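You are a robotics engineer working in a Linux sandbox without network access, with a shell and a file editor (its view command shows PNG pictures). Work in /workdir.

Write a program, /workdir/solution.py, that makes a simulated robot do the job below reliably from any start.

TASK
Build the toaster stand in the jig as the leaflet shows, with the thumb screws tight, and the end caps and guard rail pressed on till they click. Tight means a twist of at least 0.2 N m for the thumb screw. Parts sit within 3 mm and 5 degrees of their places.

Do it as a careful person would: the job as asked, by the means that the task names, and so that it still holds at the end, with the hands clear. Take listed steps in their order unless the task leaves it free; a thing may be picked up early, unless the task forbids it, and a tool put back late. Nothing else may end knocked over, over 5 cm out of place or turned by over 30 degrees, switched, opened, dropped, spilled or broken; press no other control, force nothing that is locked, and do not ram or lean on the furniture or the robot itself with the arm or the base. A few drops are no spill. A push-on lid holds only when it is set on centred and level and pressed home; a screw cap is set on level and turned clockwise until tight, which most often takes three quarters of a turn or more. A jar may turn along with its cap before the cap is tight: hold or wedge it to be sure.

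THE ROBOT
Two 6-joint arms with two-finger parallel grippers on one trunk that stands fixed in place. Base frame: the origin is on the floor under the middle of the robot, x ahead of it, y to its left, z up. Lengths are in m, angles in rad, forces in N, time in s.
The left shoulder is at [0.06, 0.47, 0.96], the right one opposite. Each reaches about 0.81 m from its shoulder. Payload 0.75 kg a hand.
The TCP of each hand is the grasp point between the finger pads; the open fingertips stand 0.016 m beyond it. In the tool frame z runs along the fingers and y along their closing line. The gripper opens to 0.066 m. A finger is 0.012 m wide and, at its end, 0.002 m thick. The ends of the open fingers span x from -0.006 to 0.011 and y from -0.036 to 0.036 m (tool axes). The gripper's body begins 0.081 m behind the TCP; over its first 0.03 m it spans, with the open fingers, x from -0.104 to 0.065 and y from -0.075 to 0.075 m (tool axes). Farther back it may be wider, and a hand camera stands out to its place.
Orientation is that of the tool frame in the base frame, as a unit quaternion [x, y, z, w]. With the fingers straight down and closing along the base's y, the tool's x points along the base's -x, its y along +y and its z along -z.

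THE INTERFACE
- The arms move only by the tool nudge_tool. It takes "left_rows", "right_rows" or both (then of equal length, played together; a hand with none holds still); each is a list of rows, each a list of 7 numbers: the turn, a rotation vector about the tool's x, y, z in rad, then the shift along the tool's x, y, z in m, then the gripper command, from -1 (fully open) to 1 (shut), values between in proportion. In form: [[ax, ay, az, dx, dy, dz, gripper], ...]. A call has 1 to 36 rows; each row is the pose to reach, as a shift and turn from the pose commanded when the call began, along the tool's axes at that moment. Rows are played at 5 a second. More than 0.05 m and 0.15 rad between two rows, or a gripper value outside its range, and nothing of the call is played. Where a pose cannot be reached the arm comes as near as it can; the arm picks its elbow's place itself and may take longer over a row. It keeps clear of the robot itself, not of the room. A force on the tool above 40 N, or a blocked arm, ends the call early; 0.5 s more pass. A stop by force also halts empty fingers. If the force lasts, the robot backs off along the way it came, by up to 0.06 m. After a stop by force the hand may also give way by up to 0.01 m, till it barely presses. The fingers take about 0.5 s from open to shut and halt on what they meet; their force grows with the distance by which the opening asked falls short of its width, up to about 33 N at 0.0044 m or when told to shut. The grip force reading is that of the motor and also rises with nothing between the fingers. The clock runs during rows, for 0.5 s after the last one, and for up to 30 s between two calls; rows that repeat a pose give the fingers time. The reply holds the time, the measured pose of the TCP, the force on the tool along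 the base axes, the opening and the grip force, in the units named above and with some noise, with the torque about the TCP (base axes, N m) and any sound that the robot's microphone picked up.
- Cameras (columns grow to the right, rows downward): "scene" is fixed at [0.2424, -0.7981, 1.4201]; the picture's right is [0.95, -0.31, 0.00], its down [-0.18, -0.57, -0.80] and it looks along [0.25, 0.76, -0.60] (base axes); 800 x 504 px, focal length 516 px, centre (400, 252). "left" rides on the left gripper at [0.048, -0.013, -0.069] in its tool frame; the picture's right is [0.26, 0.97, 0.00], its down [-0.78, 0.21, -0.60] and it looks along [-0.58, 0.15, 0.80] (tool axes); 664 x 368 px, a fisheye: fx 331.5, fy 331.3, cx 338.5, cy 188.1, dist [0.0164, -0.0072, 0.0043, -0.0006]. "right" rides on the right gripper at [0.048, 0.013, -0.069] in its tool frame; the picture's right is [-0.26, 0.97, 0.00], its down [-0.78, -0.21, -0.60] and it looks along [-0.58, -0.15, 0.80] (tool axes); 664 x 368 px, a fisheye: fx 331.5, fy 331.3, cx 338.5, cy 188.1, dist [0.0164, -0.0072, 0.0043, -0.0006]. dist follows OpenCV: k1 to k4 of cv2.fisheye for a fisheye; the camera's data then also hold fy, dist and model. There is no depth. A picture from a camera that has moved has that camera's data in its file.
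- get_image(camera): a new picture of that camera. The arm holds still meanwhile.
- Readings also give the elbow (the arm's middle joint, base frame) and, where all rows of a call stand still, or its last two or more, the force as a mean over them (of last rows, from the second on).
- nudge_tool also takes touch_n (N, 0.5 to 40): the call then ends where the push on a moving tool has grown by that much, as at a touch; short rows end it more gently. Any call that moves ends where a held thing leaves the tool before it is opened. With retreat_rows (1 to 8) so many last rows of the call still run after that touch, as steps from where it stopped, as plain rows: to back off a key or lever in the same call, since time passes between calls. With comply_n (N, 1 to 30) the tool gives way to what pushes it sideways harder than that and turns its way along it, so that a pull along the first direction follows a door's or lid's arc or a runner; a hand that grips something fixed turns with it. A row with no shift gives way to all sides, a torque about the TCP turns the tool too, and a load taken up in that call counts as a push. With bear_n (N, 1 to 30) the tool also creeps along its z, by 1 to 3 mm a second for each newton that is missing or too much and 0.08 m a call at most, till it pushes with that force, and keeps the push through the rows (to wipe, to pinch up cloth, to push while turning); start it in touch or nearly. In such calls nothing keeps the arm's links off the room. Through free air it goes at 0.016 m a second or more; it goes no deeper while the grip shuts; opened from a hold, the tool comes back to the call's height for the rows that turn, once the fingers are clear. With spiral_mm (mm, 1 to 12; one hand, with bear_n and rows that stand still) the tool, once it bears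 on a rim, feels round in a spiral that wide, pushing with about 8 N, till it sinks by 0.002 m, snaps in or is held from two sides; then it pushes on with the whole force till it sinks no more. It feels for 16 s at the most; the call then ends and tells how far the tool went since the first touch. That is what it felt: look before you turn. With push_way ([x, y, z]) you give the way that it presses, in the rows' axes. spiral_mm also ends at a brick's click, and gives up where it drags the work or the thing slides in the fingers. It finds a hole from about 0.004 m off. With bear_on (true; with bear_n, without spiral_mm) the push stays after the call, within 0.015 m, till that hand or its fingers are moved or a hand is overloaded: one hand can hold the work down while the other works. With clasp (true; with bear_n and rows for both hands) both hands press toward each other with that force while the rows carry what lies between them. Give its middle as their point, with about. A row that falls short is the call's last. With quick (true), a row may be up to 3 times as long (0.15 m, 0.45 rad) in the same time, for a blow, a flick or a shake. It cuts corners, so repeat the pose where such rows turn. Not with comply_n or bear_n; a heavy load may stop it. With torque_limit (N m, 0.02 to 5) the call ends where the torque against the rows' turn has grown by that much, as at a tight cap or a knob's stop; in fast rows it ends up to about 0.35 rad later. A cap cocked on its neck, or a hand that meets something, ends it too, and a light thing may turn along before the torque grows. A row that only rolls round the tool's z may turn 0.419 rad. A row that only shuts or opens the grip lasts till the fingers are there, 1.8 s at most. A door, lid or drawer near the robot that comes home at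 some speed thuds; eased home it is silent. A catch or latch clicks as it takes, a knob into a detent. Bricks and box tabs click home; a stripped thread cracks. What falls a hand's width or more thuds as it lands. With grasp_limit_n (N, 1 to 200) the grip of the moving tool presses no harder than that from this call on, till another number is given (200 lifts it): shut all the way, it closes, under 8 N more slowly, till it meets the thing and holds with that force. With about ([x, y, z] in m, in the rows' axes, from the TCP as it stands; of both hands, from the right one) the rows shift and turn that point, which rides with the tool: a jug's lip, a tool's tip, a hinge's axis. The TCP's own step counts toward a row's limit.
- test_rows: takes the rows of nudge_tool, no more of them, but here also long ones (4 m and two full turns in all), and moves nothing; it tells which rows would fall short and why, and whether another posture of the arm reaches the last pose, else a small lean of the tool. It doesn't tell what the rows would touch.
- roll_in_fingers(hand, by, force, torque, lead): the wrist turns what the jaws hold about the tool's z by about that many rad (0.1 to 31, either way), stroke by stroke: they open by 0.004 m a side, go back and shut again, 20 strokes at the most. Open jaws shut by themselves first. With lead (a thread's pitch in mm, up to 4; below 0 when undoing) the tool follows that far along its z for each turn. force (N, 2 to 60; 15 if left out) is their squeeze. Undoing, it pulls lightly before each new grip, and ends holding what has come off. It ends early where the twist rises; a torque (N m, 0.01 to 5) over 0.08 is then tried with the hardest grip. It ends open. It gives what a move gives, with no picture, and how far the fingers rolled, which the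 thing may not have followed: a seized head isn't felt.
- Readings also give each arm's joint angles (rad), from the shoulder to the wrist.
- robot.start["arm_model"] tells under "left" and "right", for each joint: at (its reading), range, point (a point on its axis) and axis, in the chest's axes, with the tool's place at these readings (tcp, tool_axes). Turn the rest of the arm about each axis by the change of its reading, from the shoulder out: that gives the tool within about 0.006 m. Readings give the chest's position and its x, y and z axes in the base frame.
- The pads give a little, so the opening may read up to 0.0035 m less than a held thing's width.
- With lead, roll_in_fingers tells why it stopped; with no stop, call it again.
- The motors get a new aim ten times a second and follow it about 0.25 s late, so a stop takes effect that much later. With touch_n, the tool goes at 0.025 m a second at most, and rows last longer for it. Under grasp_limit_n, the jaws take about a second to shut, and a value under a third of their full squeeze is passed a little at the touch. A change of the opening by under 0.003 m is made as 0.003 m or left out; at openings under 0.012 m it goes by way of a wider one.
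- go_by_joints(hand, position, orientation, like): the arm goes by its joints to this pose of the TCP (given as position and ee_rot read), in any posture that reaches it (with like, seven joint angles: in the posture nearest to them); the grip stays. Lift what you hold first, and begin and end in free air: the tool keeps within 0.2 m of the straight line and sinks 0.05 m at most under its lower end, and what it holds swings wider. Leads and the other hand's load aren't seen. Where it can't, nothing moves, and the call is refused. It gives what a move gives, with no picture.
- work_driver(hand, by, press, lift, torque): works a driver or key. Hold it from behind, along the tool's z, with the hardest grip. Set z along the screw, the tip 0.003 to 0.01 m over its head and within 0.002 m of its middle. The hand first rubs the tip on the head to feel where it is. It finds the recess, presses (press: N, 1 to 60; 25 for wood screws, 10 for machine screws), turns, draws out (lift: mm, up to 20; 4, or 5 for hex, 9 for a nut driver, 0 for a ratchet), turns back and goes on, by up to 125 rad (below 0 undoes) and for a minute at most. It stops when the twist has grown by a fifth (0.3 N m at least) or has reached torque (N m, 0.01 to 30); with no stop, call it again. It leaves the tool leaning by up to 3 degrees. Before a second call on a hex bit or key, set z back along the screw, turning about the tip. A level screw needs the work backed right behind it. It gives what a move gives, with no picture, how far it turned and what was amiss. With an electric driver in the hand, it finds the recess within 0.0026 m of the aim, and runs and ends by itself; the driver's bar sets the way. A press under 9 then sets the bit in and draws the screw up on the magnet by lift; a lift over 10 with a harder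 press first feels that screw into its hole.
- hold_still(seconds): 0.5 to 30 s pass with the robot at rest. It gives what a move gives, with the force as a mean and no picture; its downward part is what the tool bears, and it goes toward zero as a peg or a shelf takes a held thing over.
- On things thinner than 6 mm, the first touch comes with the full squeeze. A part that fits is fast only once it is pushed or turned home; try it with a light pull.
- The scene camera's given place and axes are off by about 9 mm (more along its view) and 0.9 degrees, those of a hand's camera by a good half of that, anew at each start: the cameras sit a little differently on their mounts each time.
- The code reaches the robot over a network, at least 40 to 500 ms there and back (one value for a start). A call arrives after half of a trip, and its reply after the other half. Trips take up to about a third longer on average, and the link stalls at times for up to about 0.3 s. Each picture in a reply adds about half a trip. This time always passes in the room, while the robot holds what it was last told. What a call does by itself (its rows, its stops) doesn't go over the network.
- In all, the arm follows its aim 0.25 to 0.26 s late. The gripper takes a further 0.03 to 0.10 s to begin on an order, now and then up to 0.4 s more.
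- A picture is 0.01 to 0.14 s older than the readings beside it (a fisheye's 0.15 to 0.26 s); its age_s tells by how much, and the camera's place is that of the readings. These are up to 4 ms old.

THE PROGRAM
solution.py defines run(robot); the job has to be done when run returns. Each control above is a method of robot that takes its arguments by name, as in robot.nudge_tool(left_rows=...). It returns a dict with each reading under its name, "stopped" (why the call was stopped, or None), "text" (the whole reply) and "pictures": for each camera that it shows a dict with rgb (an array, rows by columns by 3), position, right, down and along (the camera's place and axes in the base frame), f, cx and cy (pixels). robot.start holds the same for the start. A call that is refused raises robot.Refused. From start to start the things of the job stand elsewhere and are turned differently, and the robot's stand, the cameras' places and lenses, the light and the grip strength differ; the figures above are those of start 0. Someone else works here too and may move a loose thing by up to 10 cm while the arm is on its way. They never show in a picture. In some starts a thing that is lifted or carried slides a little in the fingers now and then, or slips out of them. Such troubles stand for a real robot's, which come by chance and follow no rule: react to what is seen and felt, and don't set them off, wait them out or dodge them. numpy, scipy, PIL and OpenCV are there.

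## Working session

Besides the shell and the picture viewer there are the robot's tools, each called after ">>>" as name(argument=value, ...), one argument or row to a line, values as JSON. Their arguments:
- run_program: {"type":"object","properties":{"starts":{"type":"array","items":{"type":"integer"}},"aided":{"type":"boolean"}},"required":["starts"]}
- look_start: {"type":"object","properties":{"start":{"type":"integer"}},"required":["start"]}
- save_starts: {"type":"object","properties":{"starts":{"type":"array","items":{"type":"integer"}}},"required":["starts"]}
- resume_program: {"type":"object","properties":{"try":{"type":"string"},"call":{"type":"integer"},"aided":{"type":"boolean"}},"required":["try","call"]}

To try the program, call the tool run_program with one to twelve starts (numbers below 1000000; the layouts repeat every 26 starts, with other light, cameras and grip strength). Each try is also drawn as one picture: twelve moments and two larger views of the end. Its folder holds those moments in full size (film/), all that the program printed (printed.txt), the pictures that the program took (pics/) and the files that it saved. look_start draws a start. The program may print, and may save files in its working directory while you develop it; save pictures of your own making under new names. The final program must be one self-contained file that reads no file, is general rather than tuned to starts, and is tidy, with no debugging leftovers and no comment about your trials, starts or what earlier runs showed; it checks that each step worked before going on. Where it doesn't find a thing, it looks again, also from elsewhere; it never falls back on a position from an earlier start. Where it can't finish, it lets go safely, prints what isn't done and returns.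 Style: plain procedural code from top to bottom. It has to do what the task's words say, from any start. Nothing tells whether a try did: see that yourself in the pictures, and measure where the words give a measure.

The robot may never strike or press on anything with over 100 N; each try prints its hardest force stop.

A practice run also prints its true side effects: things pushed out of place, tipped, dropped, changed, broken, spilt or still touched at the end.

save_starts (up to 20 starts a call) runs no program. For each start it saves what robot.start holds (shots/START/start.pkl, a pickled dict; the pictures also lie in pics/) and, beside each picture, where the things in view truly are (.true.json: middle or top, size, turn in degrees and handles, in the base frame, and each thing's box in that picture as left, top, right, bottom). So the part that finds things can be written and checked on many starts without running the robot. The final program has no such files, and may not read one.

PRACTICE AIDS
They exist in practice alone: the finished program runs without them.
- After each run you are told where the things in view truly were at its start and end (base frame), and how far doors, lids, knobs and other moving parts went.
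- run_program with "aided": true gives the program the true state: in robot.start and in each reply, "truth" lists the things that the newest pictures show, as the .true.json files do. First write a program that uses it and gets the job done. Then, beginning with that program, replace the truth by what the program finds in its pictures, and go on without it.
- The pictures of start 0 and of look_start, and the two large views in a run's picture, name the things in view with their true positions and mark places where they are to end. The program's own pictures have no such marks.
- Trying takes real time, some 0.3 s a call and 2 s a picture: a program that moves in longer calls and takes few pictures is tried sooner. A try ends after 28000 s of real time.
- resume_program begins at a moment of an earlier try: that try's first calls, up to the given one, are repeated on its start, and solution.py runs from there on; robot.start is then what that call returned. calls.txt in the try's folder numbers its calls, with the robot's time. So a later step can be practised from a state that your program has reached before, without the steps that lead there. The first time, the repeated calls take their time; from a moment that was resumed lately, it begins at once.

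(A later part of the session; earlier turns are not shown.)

```bash
cd /workdir; cat src/j_grasp.py src/k_seats.py
```

```text
# ---------------------------------------------------------------- choosing grips

MARGINS = (0.009, 0.005)
BACK_OFF = 0.04
PICK_LIFTS = {"frame": 0.04, "brace": 0.035, "shelf": 0.04, "screw": 0.035, "cap": 0.03, "rail": 0.04, "hook": 0.035}
GRIPS = {}


def pinches(centre, closing, approach, width, tilts, depths, cost=0.0):
    """Grips across a place of a thing (mm), leaning by each tilt about the closing line, either way round."""
    found = []
    for tilt, side, depth in itertools.product(tilts, SIDES, depths):
        R = axes_from(turn(closing * tilt * DEG) @ approach, side * closing)
        found.append((pose((centre - R @ (3, 0, depth)) * MM, R), width * MM, cost + 0.012 * max(depth - 6, 0) ** 2))
    return found


def pinches_of(kind):
    fan, half, ring = range(-90, 91, 10), range(-60, 61, 15), range(-180, 180, 10)
    if kind == "frame":
        top = [pinches((x, 0, 162.5), Y, -Z, 15, fan, [3]) for x in range(-60, 61, 15)]
        return top + [pinches((x, 0, 162.5), Z, y * Y, 15, half, [3], 0.5) for x in (-65, -22, 22, 65) for y in SIDES]
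    if kind == "brace":
        return [pinches((x, 0, 0), turn(X * roll * DEG) @ Y, turn(X * roll * DEG) @ -Z,
                        15 * (np.cos(roll * DEG) + abs(np.sin(roll * DEG))), half, [6, 10], 1.0 * (roll != 0))
                for x in range(-60, 61, 20) for roll in (-55, -45, -35, 0, 35, 45, 55)]
    if kind == "shelf":
        pocket = [pinches((-97.3, 0, z), X, -Z, 14.6, half, [9], 0.15 * (z - 13)) for z in (13, 14, 15)]
        return pocket + [pinches((-91, y, 9), Z, X, 18, half, [-8]) for y in (-25, 25)]
    if kind == "rail":
        return [pinches((x, 0, 61), turn(X * roll * DEG) @ Y, turn(X * roll * DEG) @ -Z, 6, half, [6], 0.4 * (abs(roll) < 40))
                for x in range(-60, 61, 30) for roll in range(-90, 91, 15)]
    if kind == "screw":
        return [pinches((0, 0, 21), turn(Z * a * DEG) @ X, -Z, 25.2, range(-180, 180, 10), [6, 10]) for a in range(0, 180, 15)]
    if kind == "cap":
        sides = [pinches((0, 0, 10), axis, -Z, 21.8, ring, [8, 11]) for axis in (X, Y)]
        corners = [pinches((0, 0, z), turn(Z * a * DEG) @ X, -Z, 30.4, range(-85, 86, 5), [7, 11], 0.8 + 0.05 * (z + abs(a % 90 - 45)))
                   for a in (35, 45, 55, 125, 135, 145) for z in (10, 14)]
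        return sides + corners + [pinches((0, 0, 9), Z, X, 18, range(0, 360, 15), [9], 1.0)]
    head = [pinches((-5, 0, 7), axis, -Z, width, ring, [9, 11, 13]) for axis, width in ((X, 19.2), (Y, 13.8))]
    shank = [pinches((-11, 0, -25), turn(Z * a * DEG) @ X, -Z, 3, range(0, 360, 20), [13], 1.5) for a in range(0, 180, 30)]
    return head + shank + [pinches((-17, 0, -38), Y, Z, 3, range(0, 360, 15), [9], 1.0)]


def grips_of(kind):
    """The poses of the tool on a thing, in the thing's axes, with their widths and how little each is liked."""
    if kind not in GRIPS:
        tools, widths, costs = map(np.array, zip(*itertools.chain(*pinches_of(kind))))
        clear = np.ones(len(tools), bool)
        for arm, back in itertools.product(world.arms.values(), (0, 0.012, 0.025)):
            balls = hand_at(arm, backed(tools, back), widths + 2 * MARGINS[-1])
            clear &= gap_to(balls.reshape(-1, 4), FORMS[kind], np.eye(4)).reshape(len(tools), -1).min(1) > 1.5 * MM
        GRIPS[kind] = Record(tools=tools[clear], widths=widths[clear], costs=costs[clear])
    return GRIPS[kind]


def backed(T, distance):
    return T @ pose((0, 0, -distance))


def raised(T, height):
    return pose(height * Z) @ T


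def hand_at(arm, tools, openings):
    """The balls of a hand for many poses, each with its own opening."""
    balls = placed_balls(tools, hand_balls(arm, 0))
    sides = np.repeat([0.5, -0.5, 0], [len(FINGER_BALLS), len(FINGER_BALLS), len(body_balls(1))])
    balls[..., :3] += sides[:, None] * (tools[:, :3, 1] * openings[:, None])[:, None]
    return balls


def reach_cost(arm, mass, *stages):
    """How hard it is for an arm to take a load through poses that lie near each other; infinite if it can't."""
    q = joints_for(arm, np.array(stages), true_shoulder(arm)) - arm.errors[OFFSETS]
    room = leeway(q).min(0)
    cost = 0.6 * ramp(room, 0.3, 0) ** 2 + 1.2 * ramp(q[0, ..., 2], 1.2, 0.42) ** 2 + 0.5 * ramp(q[0, ..., 4], 0.6, 0.15)
    usable = (room > 0.04) & (np.ptp(q, axis=0).max(-1) < 1) & (q[0, ..., 2] > least_bend(mass))
    return np.where(usable, cost + ramp(q[0, ..., 2] - least_bend(mass), 0.4, 0) ** 2, np.inf)


def way_cost(thing, a, b):
    return (0.5 + 8 * thing.mass) * joint_span(a, b)


def room_cost(arm, tools, widths, lift, placed):
    """How tight it is for the hand to get to these poses and lift from them, and the margin to open the fingers by."""
    def gap(chosen, poses, openings):
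        return np.concatenate([room_gap(hand_at(arm, poses[part], openings[part]), placed)
                               for part in np.array_split(chosen, len(chosen) // 300 + 1)])

    costs, gaps = np.full((len(MARGINS), len(tools)), np.inf), np.full((len(MARGINS), len(tools)), -1.0)
    free = np.arange(len(tools))
    for k in reversed(range(len(MARGINS))):
        gaps[k, free] = gap(free, tools, widths + 2 * MARGINS[k])
        free = free[gaps[k, free] > 0]
    free = np.nonzero(gaps[-1] > 0)[0]
    if len(free):
        links = chain(arm, joints_for(arm, tools[free], true_shoulder(arm)), true_shoulder(arm))
        others = [room_gap(link_balls(links), placed) - 8 * MM]
        others += [gap(free, backed(tools, back), widths + 2 * MARGINS[-1]) for back in (0.012, 0.025, BACK_OFF)]
        others += [gap(free, raised(tools, share * lift), widths) for share in (0.5, 1)]
        gaps[:, free] = np.minimum(gaps[:, free], np.min(others, 0))
        costs = np.where(gaps > 0.3 * MM, 2.5 * ramp(gaps, 7 * MM, 0) ** 2 + 0.3 * ramp(gaps, 0.025, 0), np.inf)
    costs[-1] += 0.3
    return costs.min(0), np.array(MARGINS)[costs.argmin(0)]


def costs_at(arm, thing, grips, poses, lift, chosen=None, load=None):
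    """For each pose of a thing and each grip, how hard it is to take it or leave it there, and the fingers' margin."""
    poses = np.array(poses)[:, None]
    tools = poses @ grips.tools
    costs = reach_cost(arm, thing.mass if load is None else load, tools, raised(tools, lift), backed(tools, BACK_OFF))
    costs += weight_cost(thing, poses, grips.tools)
    if chosen is not None:
        costs[:, ~chosen] = np.inf
    margins, (i, k) = np.zeros(costs.shape), np.nonzero(costs < 9)
    if len(i):
        keys = np.round(np.column_stack([tools[i, k, :3].reshape(-1, 12), grips.widths[k]]) * 2000 + 0.123)
        _, first, same = np.unique(keys, axis=0, return_index=True, return_inverse=True)
        room, margin = room_cost(arm, tools[i, k][first], grips.widths[k][first], lift, obstacles([thing]))
        margins[i, k] = margin[same]
        costs[i, k] += room[same]
    return np.where(margins > 0, costs, np.inf), margins


def some_of(costs, count):
    """A mixed choice of the cheaper grips, as a mask."""
    chosen = np.zeros(len(costs), bool)
    chosen[np.argsort(costs - RANDOM.gumbel(size=len(costs)))[:count]] = True
    return chosen & np.isfinite(costs)


def hands_apart(giver, taker, grips, a, b):
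    """For pairs of grips on one thing, how near the two hands come to each other."""
    sets = []
    for arm, chosen in ((giver, a), (taker, b)):
        openings = grips.widths[chosen] + 2 * MARGINS[-1]
        balls = hand_at(arm, grips.tools[chosen], openings - MARGINS[-1])[:, ::2]
        sets.append((balls, hand_at(arm, backed(grips.tools[chosen], 0.015), openings)[:, 1::2]))
    ours, theirs = (np.concatenate(pair, 1).astype(np.float32) for pair in sets)
    flat = theirs.reshape(-1, 4)
    return np.array([((cdist(flat[:, :3], balls[:, :3]) - balls[:, 3]).min(1) - flat[:, 3]).reshape(len(b), -1).min(1)
                     for balls in ours])


def hand_over_plan(thing, grips, giver, start, end):
    """The cheapest way to pass a thing to the other hand: its cost, both grips' numbers and the pose in the air."""
    taker = other_arm(giver)
    a, b = (np.nonzero(some_of(each.costs, 45))[0] for each in (start, end))
    if not len(a) or not len(b):
        return np.inf, None, None, None
    gaps = hands_apart(giver, taker, grips, a, b)
    pairs = start.costs[a, None] + end.costs[b] + np.where(gaps > 3 * MM, 2 * ramp(gaps, 0.025, 0) ** 2, np.inf)
    count = min(4000, 1200000 // pairs.size, 30000 // len(a))
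    poses = np.tile(np.eye(4), (count, 1, 1, 1))
    lean = RANDOM.normal(size=(count, 3)) * (1, 1, 0) * (0.8 if thing.mass < 0.08 else 0.1 * (thing.mass < 0.4))
    poses[:, 0, :3, :3] = Rotation.from_rotvec(lean).as_matrix() @ spin(RANDOM.uniform(-np.pi, np.pi, count), 2)
    poses[:, 0, :3, 3] = RANDOM.uniform((0.3, -0.15, 0.9), (0.52, 0.15, 1.15), (count, 3))
    poses[:, 0, :3, 3] -= poses[:, 0, :3, :3] @ grips.tools[a, :3, 3].mean(0)
    poses = poses[room_gap(placed_balls(poses[:, 0], thing.form.balls), obstacles([thing])) > 0.03]
    ours, theirs = (reach_cost(arm, thing.mass, poses @ tools, backed(poses @ tools, BACK_OFF))
                    + weight_cost(thing, poses, tools) + way_cost(thing, readings_for(arm, poses @ tools), q)
                    for arm, tools, q in ((giver, grips.tools[a], start.q[a]), (taker, grips.tools[b], end.q[b])))
    total = pairs + ours[:, :, None] + theirs[:, None] + 2 * poses[:, :, 2, 3, None] - 2
    for h, i, k in zip(*np.unravel_index(np.argsort(total, None)[:300:3], total.shape)):
        if np.isfinite(total[h, i, k]):
            balls = [arm_balls(arm, true_links(arm, readings_for(arm, poses[h, 0] @ grips.tools[n])), 0.03)
                     for arm, n in ((giver, a[i]), (taker, b[k]))]
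            forearms = min(ball_gap(balls[0][-6:], balls[1]), ball_gap(balls[1][-6:], balls[0]))
            if min(forearms, room_gap(np.vstack(balls), obstacles([thing]))) > 0.025:
                return total[h, i, k], a[i], b[k], poses[h, 0]
    return np.inf, None, None, None


def stations_for(thing):
    """Poses in which a small thing can be left on the shelf, to be taken anew."""
    shelves = [shelf for shelf in things_of("shelf") if shelf.done]
    rests = {"cap": [np.eye(3), turn(np.pi / 2 * X), turn(-np.pi / 2 * X), turn(np.pi / 2 * Y), turn(-np.pi / 2 * Y)],
             "hook": RESTS["hook"][2:], "screw": [turn(69 * DEG * axis) for axis in (X, Y, -X, -Y)]}.get(thing.kind, [])
    poses = []
    for shelf, rest, y, yaw in itertools.product(shelves, rests, (-0.06, 0.06), range(0, 360, 30)):
        T = pose(R=turn(yaw * DEG * Z) @ rest)
        T[:2, 3] = (-0.03, y) - middle_of(thing.form, T)[:2]
        T[2, 3] = 0.004 - carry(T, thing.form.corners)[:, 2].min()
        poses.append(place(shelf) @ T)
    return [T for T in poses if room_gap(placed_balls(T, thing.form.balls), obstacles([thing, *shelves])) > 0.015]


def plan_move(thing, goals, shunned=()):
    """The next leg of the easiest way of a thing to one of its goals, or None: two grips and what lies between."""
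    grips, arms, holder = grips_of(thing.kind), list(world.arms.values()), in_hand(thing)
    if holder:
        grips = joined(Record(tools=inverse(thing.pose)[None], widths=[holder.width], costs=[holder.grip_cost]), grips)
    starts, ends, plans = {}, {}, []
    for arm in arms:
        if holder:
            costs = np.where((np.arange(len(grips.costs)) == 0) & (arm is holder), 0, np.inf)[None]
            margins = np.full(costs.shape, MARGINS[-1])
        else:
            costs, margins = costs_at(arm, thing, grips, [place(thing)], PICK_LIFTS[thing.kind], load=min(thing.mass, 0.25))
        for grip in shunned:
            costs += 2 * ramp(np.abs(grips.tools - grip.tool)[:, :3, :3].max((1, 2)), 0.6, 0) * (grip.arm is arm and not holder)
        starts[arm.name] = Record(costs=costs[0] + grips.costs, margins=margins[0], q=readings_for(arm, place(thing) @ grips.tools))
        costs, margins = costs_at(arm, thing, grips, goals, DEPTHS[thing.kind] + 0.012)
        ends[arm.name] = Record(costs=costs.min(0) + 2 * grips.costs, goals=costs.argmin(0), margins=margins,
                                q=readings_for(arm, np.array(goals)[costs.argmin(0)] @ grips.tools))

    def grip(arm, k, margin):
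        return Record(arm=arm, tool=grips.tools[k], width=grips.widths[k], cost=grips.costs[k], margin=margin)

    def add_plan(way, cost, arm, k, last_arm, last, between=None, margin=None):
        goal = ends[last_arm.name].goals[last]
        plans.append(Record(way=way, cost=cost, first=grip(arm, k, starts[arm.name].margins[k]), between=between, goal=goal,
                            last=grip(last_arm, last, margin or ends[last_arm.name].margins[goal, last])))

    def good_enough():
        return min(plan.cost for plan in plans) < 3 + 2 * bool(holder)

    for arm in arms:
        start, end = starts[arm.name], ends[arm.name]
        total = start.costs + end.costs - grips.costs + way_cost(thing, start.q, end.q)
        add_plan("direct", total.min(), arm, total.argmin(), arm, total.argmin())
    for arm in [] if good_enough() else arms:
        cost, a, b, T = hand_over_plan(thing, grips, arm, starts[arm.name], ends[other_arm(arm).name])
        if T is not None:
            add_plan("hand over", cost + (3 if thing.kind in SMALL else 1.5), arm, a, other_arm(arm), b, T)
    stations = [] if good_enough() else stations_for(thing)
    if stations:
        onward = np.min([(costs_at(arm, thing, grips, stations, 0.03, some_of(ends[arm.name].costs, 25))[0]
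                          + ends[arm.name].costs).min(1) for arm in arms], 0)
        drops = (0, 0.003, 0.007) if holder else (0,)
        stations = [raised(stations[k], drop) for drop in drops for k in np.argsort(onward)[:30]]
        onward = np.concatenate([np.sort(onward)[:30] + 250 * drop for drop in drops])
        for arm in arms:
            costs, margins = costs_at(arm, thing, grips, stations, 0.03, some_of(starts[arm.name].costs, 40))
            total = 0.5 * costs + starts[arm.name].costs + onward[:, None]
            s, k = np.unravel_index(total.argmin(), total.shape)
            add_plan("put down", total[s, k] + 1, arm, k, arm, k, stations[s], margins[s, k])
    best = min(plans, key=lambda plan: plan.cost)
    return best if np.isfinite(best.cost) else None


# ---------------------------------------------------------------- where the parts belong

# For each kind: how deep it sinks from first touch to its seat, and the points of it that have to find their holes.
DEPTHS = {"frame": 0.036, "brace": 0.018, "shelf": 0.012, "screw": 0.012, "cap": 0.01, "rail": 0.013, "hook": 0.0165}
TIPS = {"frame": [(x * POST_X, 0, 0) for x in SIDES], "brace": [(x * 120, 0, -7.5) for x in SIDES],
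        "shelf": [(0, y * FRAME_Y, 0) for y in SIDES], "screw": [(0, 0, -12)], "cap": oblong(0, 0, 8, 8, 0),
        "rail": [(x * BUSH_Y, 0, 0) for x in SIDES], "hook": oblong(0, 0, 2.7, 5.1, -16.5)}
RESTING = {"screw": 0.006, "cap": 0.001, "rail": 0.001}
TURNS = {"brace": 2, "rail": 2, "cap": 4, "screw": 24}


def seat(kind, name, base, at, yaw=0):
    """A place for a part on a base thing, in mm and degrees."""
    return Record(kind=kind, name=name, base=base, pose=pose(np.multiply(at, MM), turn(yaw * DEG * Z)), thing=None, pins=None,
                  turns=0, fast=False)


def mounted(kind):
    return [each.thing for each in world.seats if each.kind == kind and each.thing]


def seats_for(kind):
    """The places of one step of the leaflet, the farthest from the robot first."""
    jig, names = things_of("jig")[0], {-1: "right", 1: "left"}
    if kind == "frame":
        return [seat(kind, f"{names[y]} side frame", jig, (0, y * FRAME_Y, 12), 90 + 90 * y) for y in (1, -1)]
    frames = sorted(mounted("frame"), key=lambda frame: place(frame)[1, 3])
    if kind == "brace":
        seats = [seat(kind, f"{name} cross brace", jig, (x, 0, 68.5), 90) for name, x in zip(("back", "middle", "front"), BRACE_X)]
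        for each, x in zip(seats, BRACE_X):
            each.pins = [(frames[0], (x, 20, 56.5)), (frames[1], (-x, 20, 56.5))]
        return seats
    if kind == "shelf":
        seats = [seat(kind, "shelf", jig, (0, 0, 182))]
        seats[0].pins = [(frame, (0, 0, 170)) for frame in frames]
        return seats
    corners = [(x, y, f"{row} {names[y]}") for x, row in ((1, "back"), (-1, "front")) for y in SIDES]
    if kind == "cap":
        return [seat(kind, name + " end cap", frames[y > 0], (-y * x * POST_X, 0, 195)) for x, y, name in corners]
    shelf = mounted("shelf")[0]
    if kind == "screw":
        return [seat(kind, name + " thumb screw", shelf, (x * SCREW_X, y * FRAME_Y, 4)) for x, y, name in corners]
    if kind == "rail":
        return [seat(kind, "guard rail", shelf, (BUSH_X, 0, 4), 90)]
    return [seat(kind, f"hook {k + 3}", shelf, (POCKET_X, k * POCKET_PITCH, 18)) for k in range(-2, 3)]


def goal_of(seat, turns=0):
    """The pose of a part in its seat; a part that spans the frames goes by where their pins truly are."""
    T = place(seat.base) @ seat.pose
    if seat.pins:
        a, b = (carry(place(frame), np.multiply(point, MM)) for frame, point in seat.pins)
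        T = turned(pose((a + b) / 2, T[:3, :3]), np.cross(place(seat.base)[:3, 1], unit(b - a)))
    return T @ pose(R=turn(2 * np.pi * turns / TURNS.get(seat.kind, 1) * Z))


def plan_for(thing, seats, shunned=()):
    options = [(seat, turns) for seat in seats for turns in range(TURNS.get(thing.kind, 1))]
    plan = plan_move(thing, [goal_of(*option) for option in options], shunned)
    if plan and plan.way != "put down":
        plan.seat, plan.turns = options[plan.goal]
    return plan
```

```bash
cd /workdir; cat src/l_hands.py
```

```text
# ---------------------------------------------------------------- taking and leaving

PADS = np.array([0.003, 0, 0.008])


def landmarks():
    return [thing for thing in world.things if thing.kind not in SMALL and not in_hand(thing)]


def look_at(camera, *things):
    """Take a picture and fit the large things and these to it; gives the view."""
    return look(camera, [*(other for other in landmarks() if not any(other is thing for thing in things)), *things])


def shows(view, thing):
    fit, count = view.fits[thing.name]
    return fit >= 0.55 and count >= 12


def belies(view, thing):
    fit, count = view.fits[thing.name]
    return fit < 0.55 and count >= 12


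def doubt_between(thing, other, points):
    """How unsure the places of some of a thing's points are, sideways, as seen from another body."""
    T, rates = place(thing), rates_between(thing, other)
    sideways = [(step_at(T[:3, 3], point) @ rates)[3:5] for point in carry(T, points)]
    return max(np.sqrt(np.linalg.eigvalsh(J @ world.spread @ J.T)[-1]) for J in sideways)


def unsettle(thing, turn_deg, shift_mm):
    """A thing at rest may have been pushed about a little."""
    loosen(thing, size_of((0.15 * turn_deg, 0.15 * turn_deg, turn_deg), (shift_mm, shift_mm, 0.15 * shift_mm)),
           middle_of(thing.form, place(thing)))


def unsettle_stand():
    for thing in landmarks():
        if thing.done or thing.kind == "jig":
            unsettle(thing, 0.1, 0.4)


def let_slip(thing, turn_deg, shift_mm):
    """A held thing may have turned about the closing line and slid between the pads."""
    tool = place(thing.parent)
    spread = size_of((0.4 * turn_deg, turn_deg, 0.4 * turn_deg), (shift_mm, 0.3 * shift_mm, shift_mm))
    loosen(thing, both(tool[:3, :3]) @ spread @ both(tool[:3, :3]).T, carry(tool, PADS))


def let_droop(thing, angle, doubt_deg):
    """A heavy thing has sunk about the fingertips by about this angle."""
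    tool = place(thing.parent)
    tips = carry(tool, (0.003, 0, 0.01))
    axis = np.append(unit(np.cross(tips - carry(place(thing), thing.form.centre), Z)), np.zeros(3))
    thing.pose = inverse(tool) @ turned(place(thing), angle * axis[:3], tips)
    loosen(thing, np.outer(axis, axis) * (doubt_deg * DEG) ** 2, tips)


def go_to(arm, T):
    """Travel to a pose; if the other arm is in the way, it makes room."""
    q, other = readings_for(arm, T), other_arm(arm)
    if leeway(q) < -0.05:
        raise Trouble("it is out of reach")
    if not other.held and ball_gap(arm_balls(arm, true_links(arm, q), 0.05), arm_balls(other, true_links(other), 0.05)) < FAR:
        park(other)
    if not travel(arm, q, ((0.025, 400), (0.013, 1200))):
        if not other.held:
            park(other)
        if not travel(arm, q, ((0.013, 1200), (0.008, 2400))):
            raise Trouble("there is no way there")


def approach(arm, target, back, tolerance):
    """Bring the pads to a pose, or to some way before it, along the fingers."""
    return bring(arm, backed(target, back), [PADS], target[:3, 2], tolerance, 3)


def close_on(thing, grip):
    """Go for a thing and shut the fingers on it."""
    arm = grip.arm
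    arm.grip = grip_for(grip.width + 2 * grip.margin)
    go_to(arm, backed(place(thing) @ grip.tool, BACK_OFF))
    if in_hand(thing):
        let_slip(thing, 1.5, 1.5)
    else:
        unsettle(thing, 1.5 if thing.kind in SMALL else 0.4, 1.5)
    view = look_at(arm.name, thing)
    trace("pre-grasp", thing.name, view.fits[thing.name], snap(view))  #D
    if belies(view, thing):
        raise Trouble("it is not where it was")
    if approach(arm, place(thing) @ grip.tool, 0.02, 1.5 * MM):
        view = look_at(arm.name, thing)
        trace("near", view.fits[thing.name], snap(view))  #D
        if not belies(view, thing) and approach(arm, place(thing) @ grip.tool, 0, 1.2 * MM):
            set_grip(arm, 1.0)
            arm.width, arm.grip_cost = grip.width, grip.cost
            trace("shut", arm.opening / MM, "of", grip.width / MM)  #D
            if -4.5 * MM < arm.opening - grip.width < 2 * MM + 0.1 * grip.width:
                return
    let_go(arm, grip.width + 2 * grip.margin)
    raise Trouble("the fingers have missed it")


def note_held(arm, thing, grip):
    """The fingers have drawn the thing between them."""
    attach(thing, arm)
    arm.held, wanted = thing, inverse(grip.tool)
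    let_slip(thing, 1.5, 1)
    step = step_at(thing.pose[:3, 3], PADS) @ step_between(thing.pose, wanted)
    rates = np.zeros((3, len(world.spread)))
    rates[:, thing.slot] = step_at(thing.pose[:3, 3], PADS)[[0, 2, 4]]
    world.spread[thing.slot, thing.slot] += np.diag([step[0], 0, step[2], 0, step[4], 0]) ** 2
    learn(rates, step[[0, 2, 4]], np.diag([1.5 * DEG, 1.5 * DEG, 0.5 * MM]) ** 2)
    thing.G0 = (arm, thing.pose.copy())  #D


def let_go(arm, opening, parent=None, spread=None):
    """Open the fingers and back off along them."""
    thing = arm.held
    if thing:
        attach(thing, parent)
        loosen(thing, size_of(1.5, 1.5) if spread is None else spread, middle_of(thing.form, place(thing)))
    arm.held = None
    set_grip(arm, grip_for(opening))
    glide(arm, backed(arm.pose, BACK_OFF))


def way_out(thing):
    """The first shift that lifts a thing most freely from among the others."""
    ways = [Z] + [unit((np.cos(a), np.sin(a), rise)) for rise in (2, 0.8) for a in np.arange(8) * np.pi / 4]
    arm, placed = in_hand(thing), obstacles([thing])
    balls = np.vstack([placed_balls(place(thing), thing.form.balls), placed_balls(arm.pose, hand_balls(arm, arm.opening))])
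    before = room_gap(balls[:, None], placed)
    steps = np.linspace(0.15, 1, 7) * PICK_LIFTS[thing.kind]
    rubbing = [np.maximum(np.minimum(before, 2 * MM) - room_gap((balls + np.append(way, 0) * steps[:, None, None])[:, :, None], placed),
                          0).max(1).sum() + 0.01 * (1 - way[2]) for way in ways]
    return (ways[int(np.argmin(rubbing))] if thing.kind in ("hook", "screw") else Z) * PICK_LIFTS[thing.kind]


def slide_nearer(arm):
    """Draw the held thing along its tray till the elbow is bent enough to lift it."""
    thing, wanted = arm.held, least_bend(arm.held.mass) + 0.1
    middle, placed = middle_of(thing.form, place(thing)), obstacles([thing, *things_of("shelf tray")])
    steps = np.vstack([np.zeros(3), RANDOM.uniform((-0.11, -0.04, -0.35), (0, 0.04, 0.35), (500, 3))])
    tools = np.array([[shifted(turned(arm.pose, yaw * Z, middle), (x, y, -0.002)) for x, y, yaw in share * steps] for share in (0.5, 1)])
    balls = np.concatenate([placed_balls(tools, hand_balls(arm, arm.opening)), placed_balls(tools @ thing.pose, thing.form.balls)], -2)
    q = readings_for(arm, tools[-1])
    merit = np.minimum(q[:, 2], wanted) - np.linalg.norm(steps * (1, 1, 0.2), axis=1) - ramp(leeway(q), 0.15, 0)
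    merit -= ramp(room_gap(balls, placed).min(0), 0.014, 0.006)
    trace("slide", steps[merit.argmax()] * 1000, arm.q[2], q[merit.argmax(), 2])  #D
    if arm.q[2] < wanted:
        arm.borne = 0.0
        glide(arm, tools[-1, merit.argmax()], speed=0.2, free=False)
        arm.borne = 1.0


def see_held(arm):
    """Find how the held thing sits in the fingers."""
    for turn_deg, shift_mm in ((1.5, 1.5), (6, 5)):
        let_slip(arm.held, turn_deg, shift_mm)
        view = look_at(arm.name, arm.held)
        trace("held", view.fits[arm.held.name], in_hand_text(arm), snap(view))  #D
        if not belies(view, arm.held):
            return
    raise Trouble("it has shifted in the fingers")


def pick_up(thing, grip):
    arm = grip.arm
    close_on(thing, grip)
    thing.home, arm.borne = place(thing), 1.0
    note_held(arm, thing, grip)
    if thing.kind == "shelf":
        slide_nearer(arm)
    glide(arm, shifted(arm.pose, way_out(thing)), speed=0.25)
    if thing.kind == "shelf":
        let_droop(thing, 2 * DEG, 2)
    trace("lifted", arm.opening / MM)  #D
    for other in world.things:
        if not other.done and other is not thing and norm(middle_of(other.form, place(other)) - thing.home[:3, 3]) < 0.2:
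            unsettle(other, 0.3, 0.7)
    see_held(arm)


def carry_to(arm, T):
    go_to(arm, T @ inverse(arm.held.pose))


def pass_over(thing, plan):
    """Pass a thing from one hand to the other in the air."""
    giver, taker = plan.first.arm, plan.last.arm
    carry_to(giver, plan.between)
    see_held(giver)
    if thing.kind == "shelf":
        let_droop(thing, 0, 2)
        if go_to_see(taker, carry(place(thing), [plan.last.tool[:3, 3], thing.form.centre]), 0.18, 0.3, lowest=10 * DEG):
            view = look_at(taker.name, thing)
            trace("observer", view.fits[thing.name], in_hand_text(giver), snap(view))  #D
    grip = Record(**{**vars(plan.last), "margin": MARGINS[thing.kind in SMALL]})
    close_on(thing, grip)
    giver.held, taker.borne = None, 1.0
    set_grip(giver, grip_for(giver.width + 2 * grip.margin))
    note_held(taker, thing, grip)
    glide(giver, backed(giver.pose, BACK_OFF))
    park(giver)
    see_held(taker)


def put_down(arm, T, margin):
    """Leave the held thing at rest in a pose."""
    thing = arm.held
    carry_to(arm, raised(T, 0.03))
    look_at(arm.name, thing)
    bring(arm, raised(T, 0.008) @ inverse(thing.pose), thing.pose[None, :3, 3], -Z, 2 * MM, 2)
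    glide(arm, raised(T, -0.001) @ inverse(thing.pose), free=False)
    let_go(arm, arm.width + 2 * margin, spread=size_of(6, 3))
    view = look_at(arm.name, thing)
    trace("put down", view.fits[thing.name], snap(view))  #D
    if belies(view, thing):
        raise Trouble("it has rolled away")


# ---------------------------------------------------------------- fitting a part into its seat

def tips_of(kind):
    return np.multiply(TIPS[kind], MM)


def gauge(arm, seat, least):
    """Look, also with the other hand, until it is sure enough how the held part stands to its seat."""
    thing, other, eyes, tips = arm.held, other_arm(arm), [], tips_of(seat.kind)
    see_held(arm)
    for count in range(3):
        trace("doubt", doubt_between(thing, seat.base, tips) / MM)  #D
        if count >= least and doubt_between(thing, seat.base, tips) < (0.8 if thing.kind in SMALL else 0.6) * MM:
            break
        points = np.vstack([carry(place(thing), tips), carry(raised(goal_of(seat), DEPTHS[thing.kind]), tips)])
        near, far = (0.1, 0.22 + 0.1 * count) if thing.kind in SMALL else (0.2, 0.38)
        if go_to_see(other, points, near, far, eyes, 10 * DEG):
            view = look_at(other.name, thing)
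            trace("observer", view.fits[thing.name], view.fits[seat.base.name], in_hand_text(arm), snap(view))  #D
            eyes.append(view.pose[:3, 3])


def height_over(thing, goal):
    tips = tips_of(thing.kind)
    return carry(inverse(goal) @ place(thing), tips)[:, 2].mean() - tips[:, 2].mean()


def wiggle(arm, target, radius, twist=0.0):
    """Go round a pose in a widening and narrowing spiral."""
    size = np.sin(np.linspace(0.25, 1, 24) * np.pi)
    around = np.arange(24) * np.pi / 4
    poses = [turned(shifted(target, radius * s * np.array([np.cos(a), np.sin(a), 0])), twist * s * np.sin(0.6 * a) * Z)
             for s, a in zip(size, around)]
    follow(arm, readings_for(arm, poses), free=False)


def sink(arm, seat, turns):
    """Lower the held part into its seat; False if it stays on top."""
    thing, depth, rest = arm.held, DEPTHS[seat.kind], RESTING.get(seat.kind, 0)
    goal = goal_of(seat, turns)
    tips = carry(thing.pose, tips_of(thing.kind))

    def tool_at(height):
        return raised(goal, height) @ inverse(thing.pose)

    bring(arm, tool_at(depth + 0.004), tips, -Z, 0.9 * MM, 5)
    height = depth + 0.004
    while height > rest - 3 * MM:
        lower = max(height - (0.01 if height > depth else 0.008), rest - 3 * MM)
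        glide(arm, tool_at(lower), start=tool_at(height), speed=0.15, free=False)
        height = lower
        trace("sink", height / MM, "is", height_over(thing, goal) / MM, off_target(arm, tool_at(height), tips, -Z)[0] / MM, arm.opening / MM)  #D
        for radius in (2.5 * MM, 4.5 * MM, None):
            if height_over(thing, goal) < max(height, rest) + 3.5 * MM:
                break
            if radius is None:
                return False
            wiggle(arm, tool_at(height), radius, 0.3 * radius / max(np.ptp(tips, axis=0).max() / 2, 0.02))
            trace("wiggled", height_over(thing, goal) / MM)  #D
    return True


def set_in(arm, seat, turns):
    """Bring the held part over its seat and lower it in."""
    thing, hover = arm.held, DEPTHS[seat.kind] + 0.012
    carry_to(arm, raised(goal_of(seat, turns), hover))
    mark_point("hover")  #D
    for attempt in range(3):
        gauge(arm, seat, 1 if attempt or thing.kind not in SMALL else 0)
        sunk = sink(arm, seat, turns)
        unsettle_stand()
        if sunk:
            return
        glide(arm, raised(goal_of(seat, turns), hover) @ inverse(thing.pose), free=False)
    raise Trouble("it does not go in")


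def misfit(seat):
    """How far a part seems to be from its seat, where 1 is the most that may be."""
    turns = range(TURNS.get(seat.kind, 1))
    steps = np.array([step_between(goal_of(seat, k), place(seat.thing)) for k in turns])
    if seat.kind == "screw":
        steps[:, 2], steps[:, 5] = 0, max(steps[0, 5] - RESTING["screw"] * (not seat.fast), 0)
    return np.maximum(np.linalg.norm(steps[:, :3], axis=1) / (4.5 * DEG), np.linalg.norm(steps[:, 3:], axis=1) / (2.8 * MM)).min()


def seen_in_seat(arm, seat):
    """Look whether a part is in its seat, and from other sides if that is in doubt."""
    thing, eyes = seat.thing, []
    points = carry(goal_of(seat), np.vstack([tips_of(seat.kind), thing.form.centre]))
    for count in range(3):
        if count == 0 or go_to_see(arm, points, *((0.1, 0.22) if seat.kind in SMALL else (0.2, 0.38)), eyes, 10 * DEG):
            view = look_at(arm.name, thing)
            trace("left", view.fits[thing.name], misfit(seat), step_between(goal_of(seat, seat.turns), place(thing)) * np.repeat([1 / DEG, 1 / MM], 3), snap(view))  #D
            if shows(view, thing) and misfit(seat) < (1 if count else 0.8):
                return True
            eyes.append(view.pose[:3, 3])
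            loosen(thing, size_of(1.5, 1.5), middle_of(thing.form, place(thing)))
    return False
```

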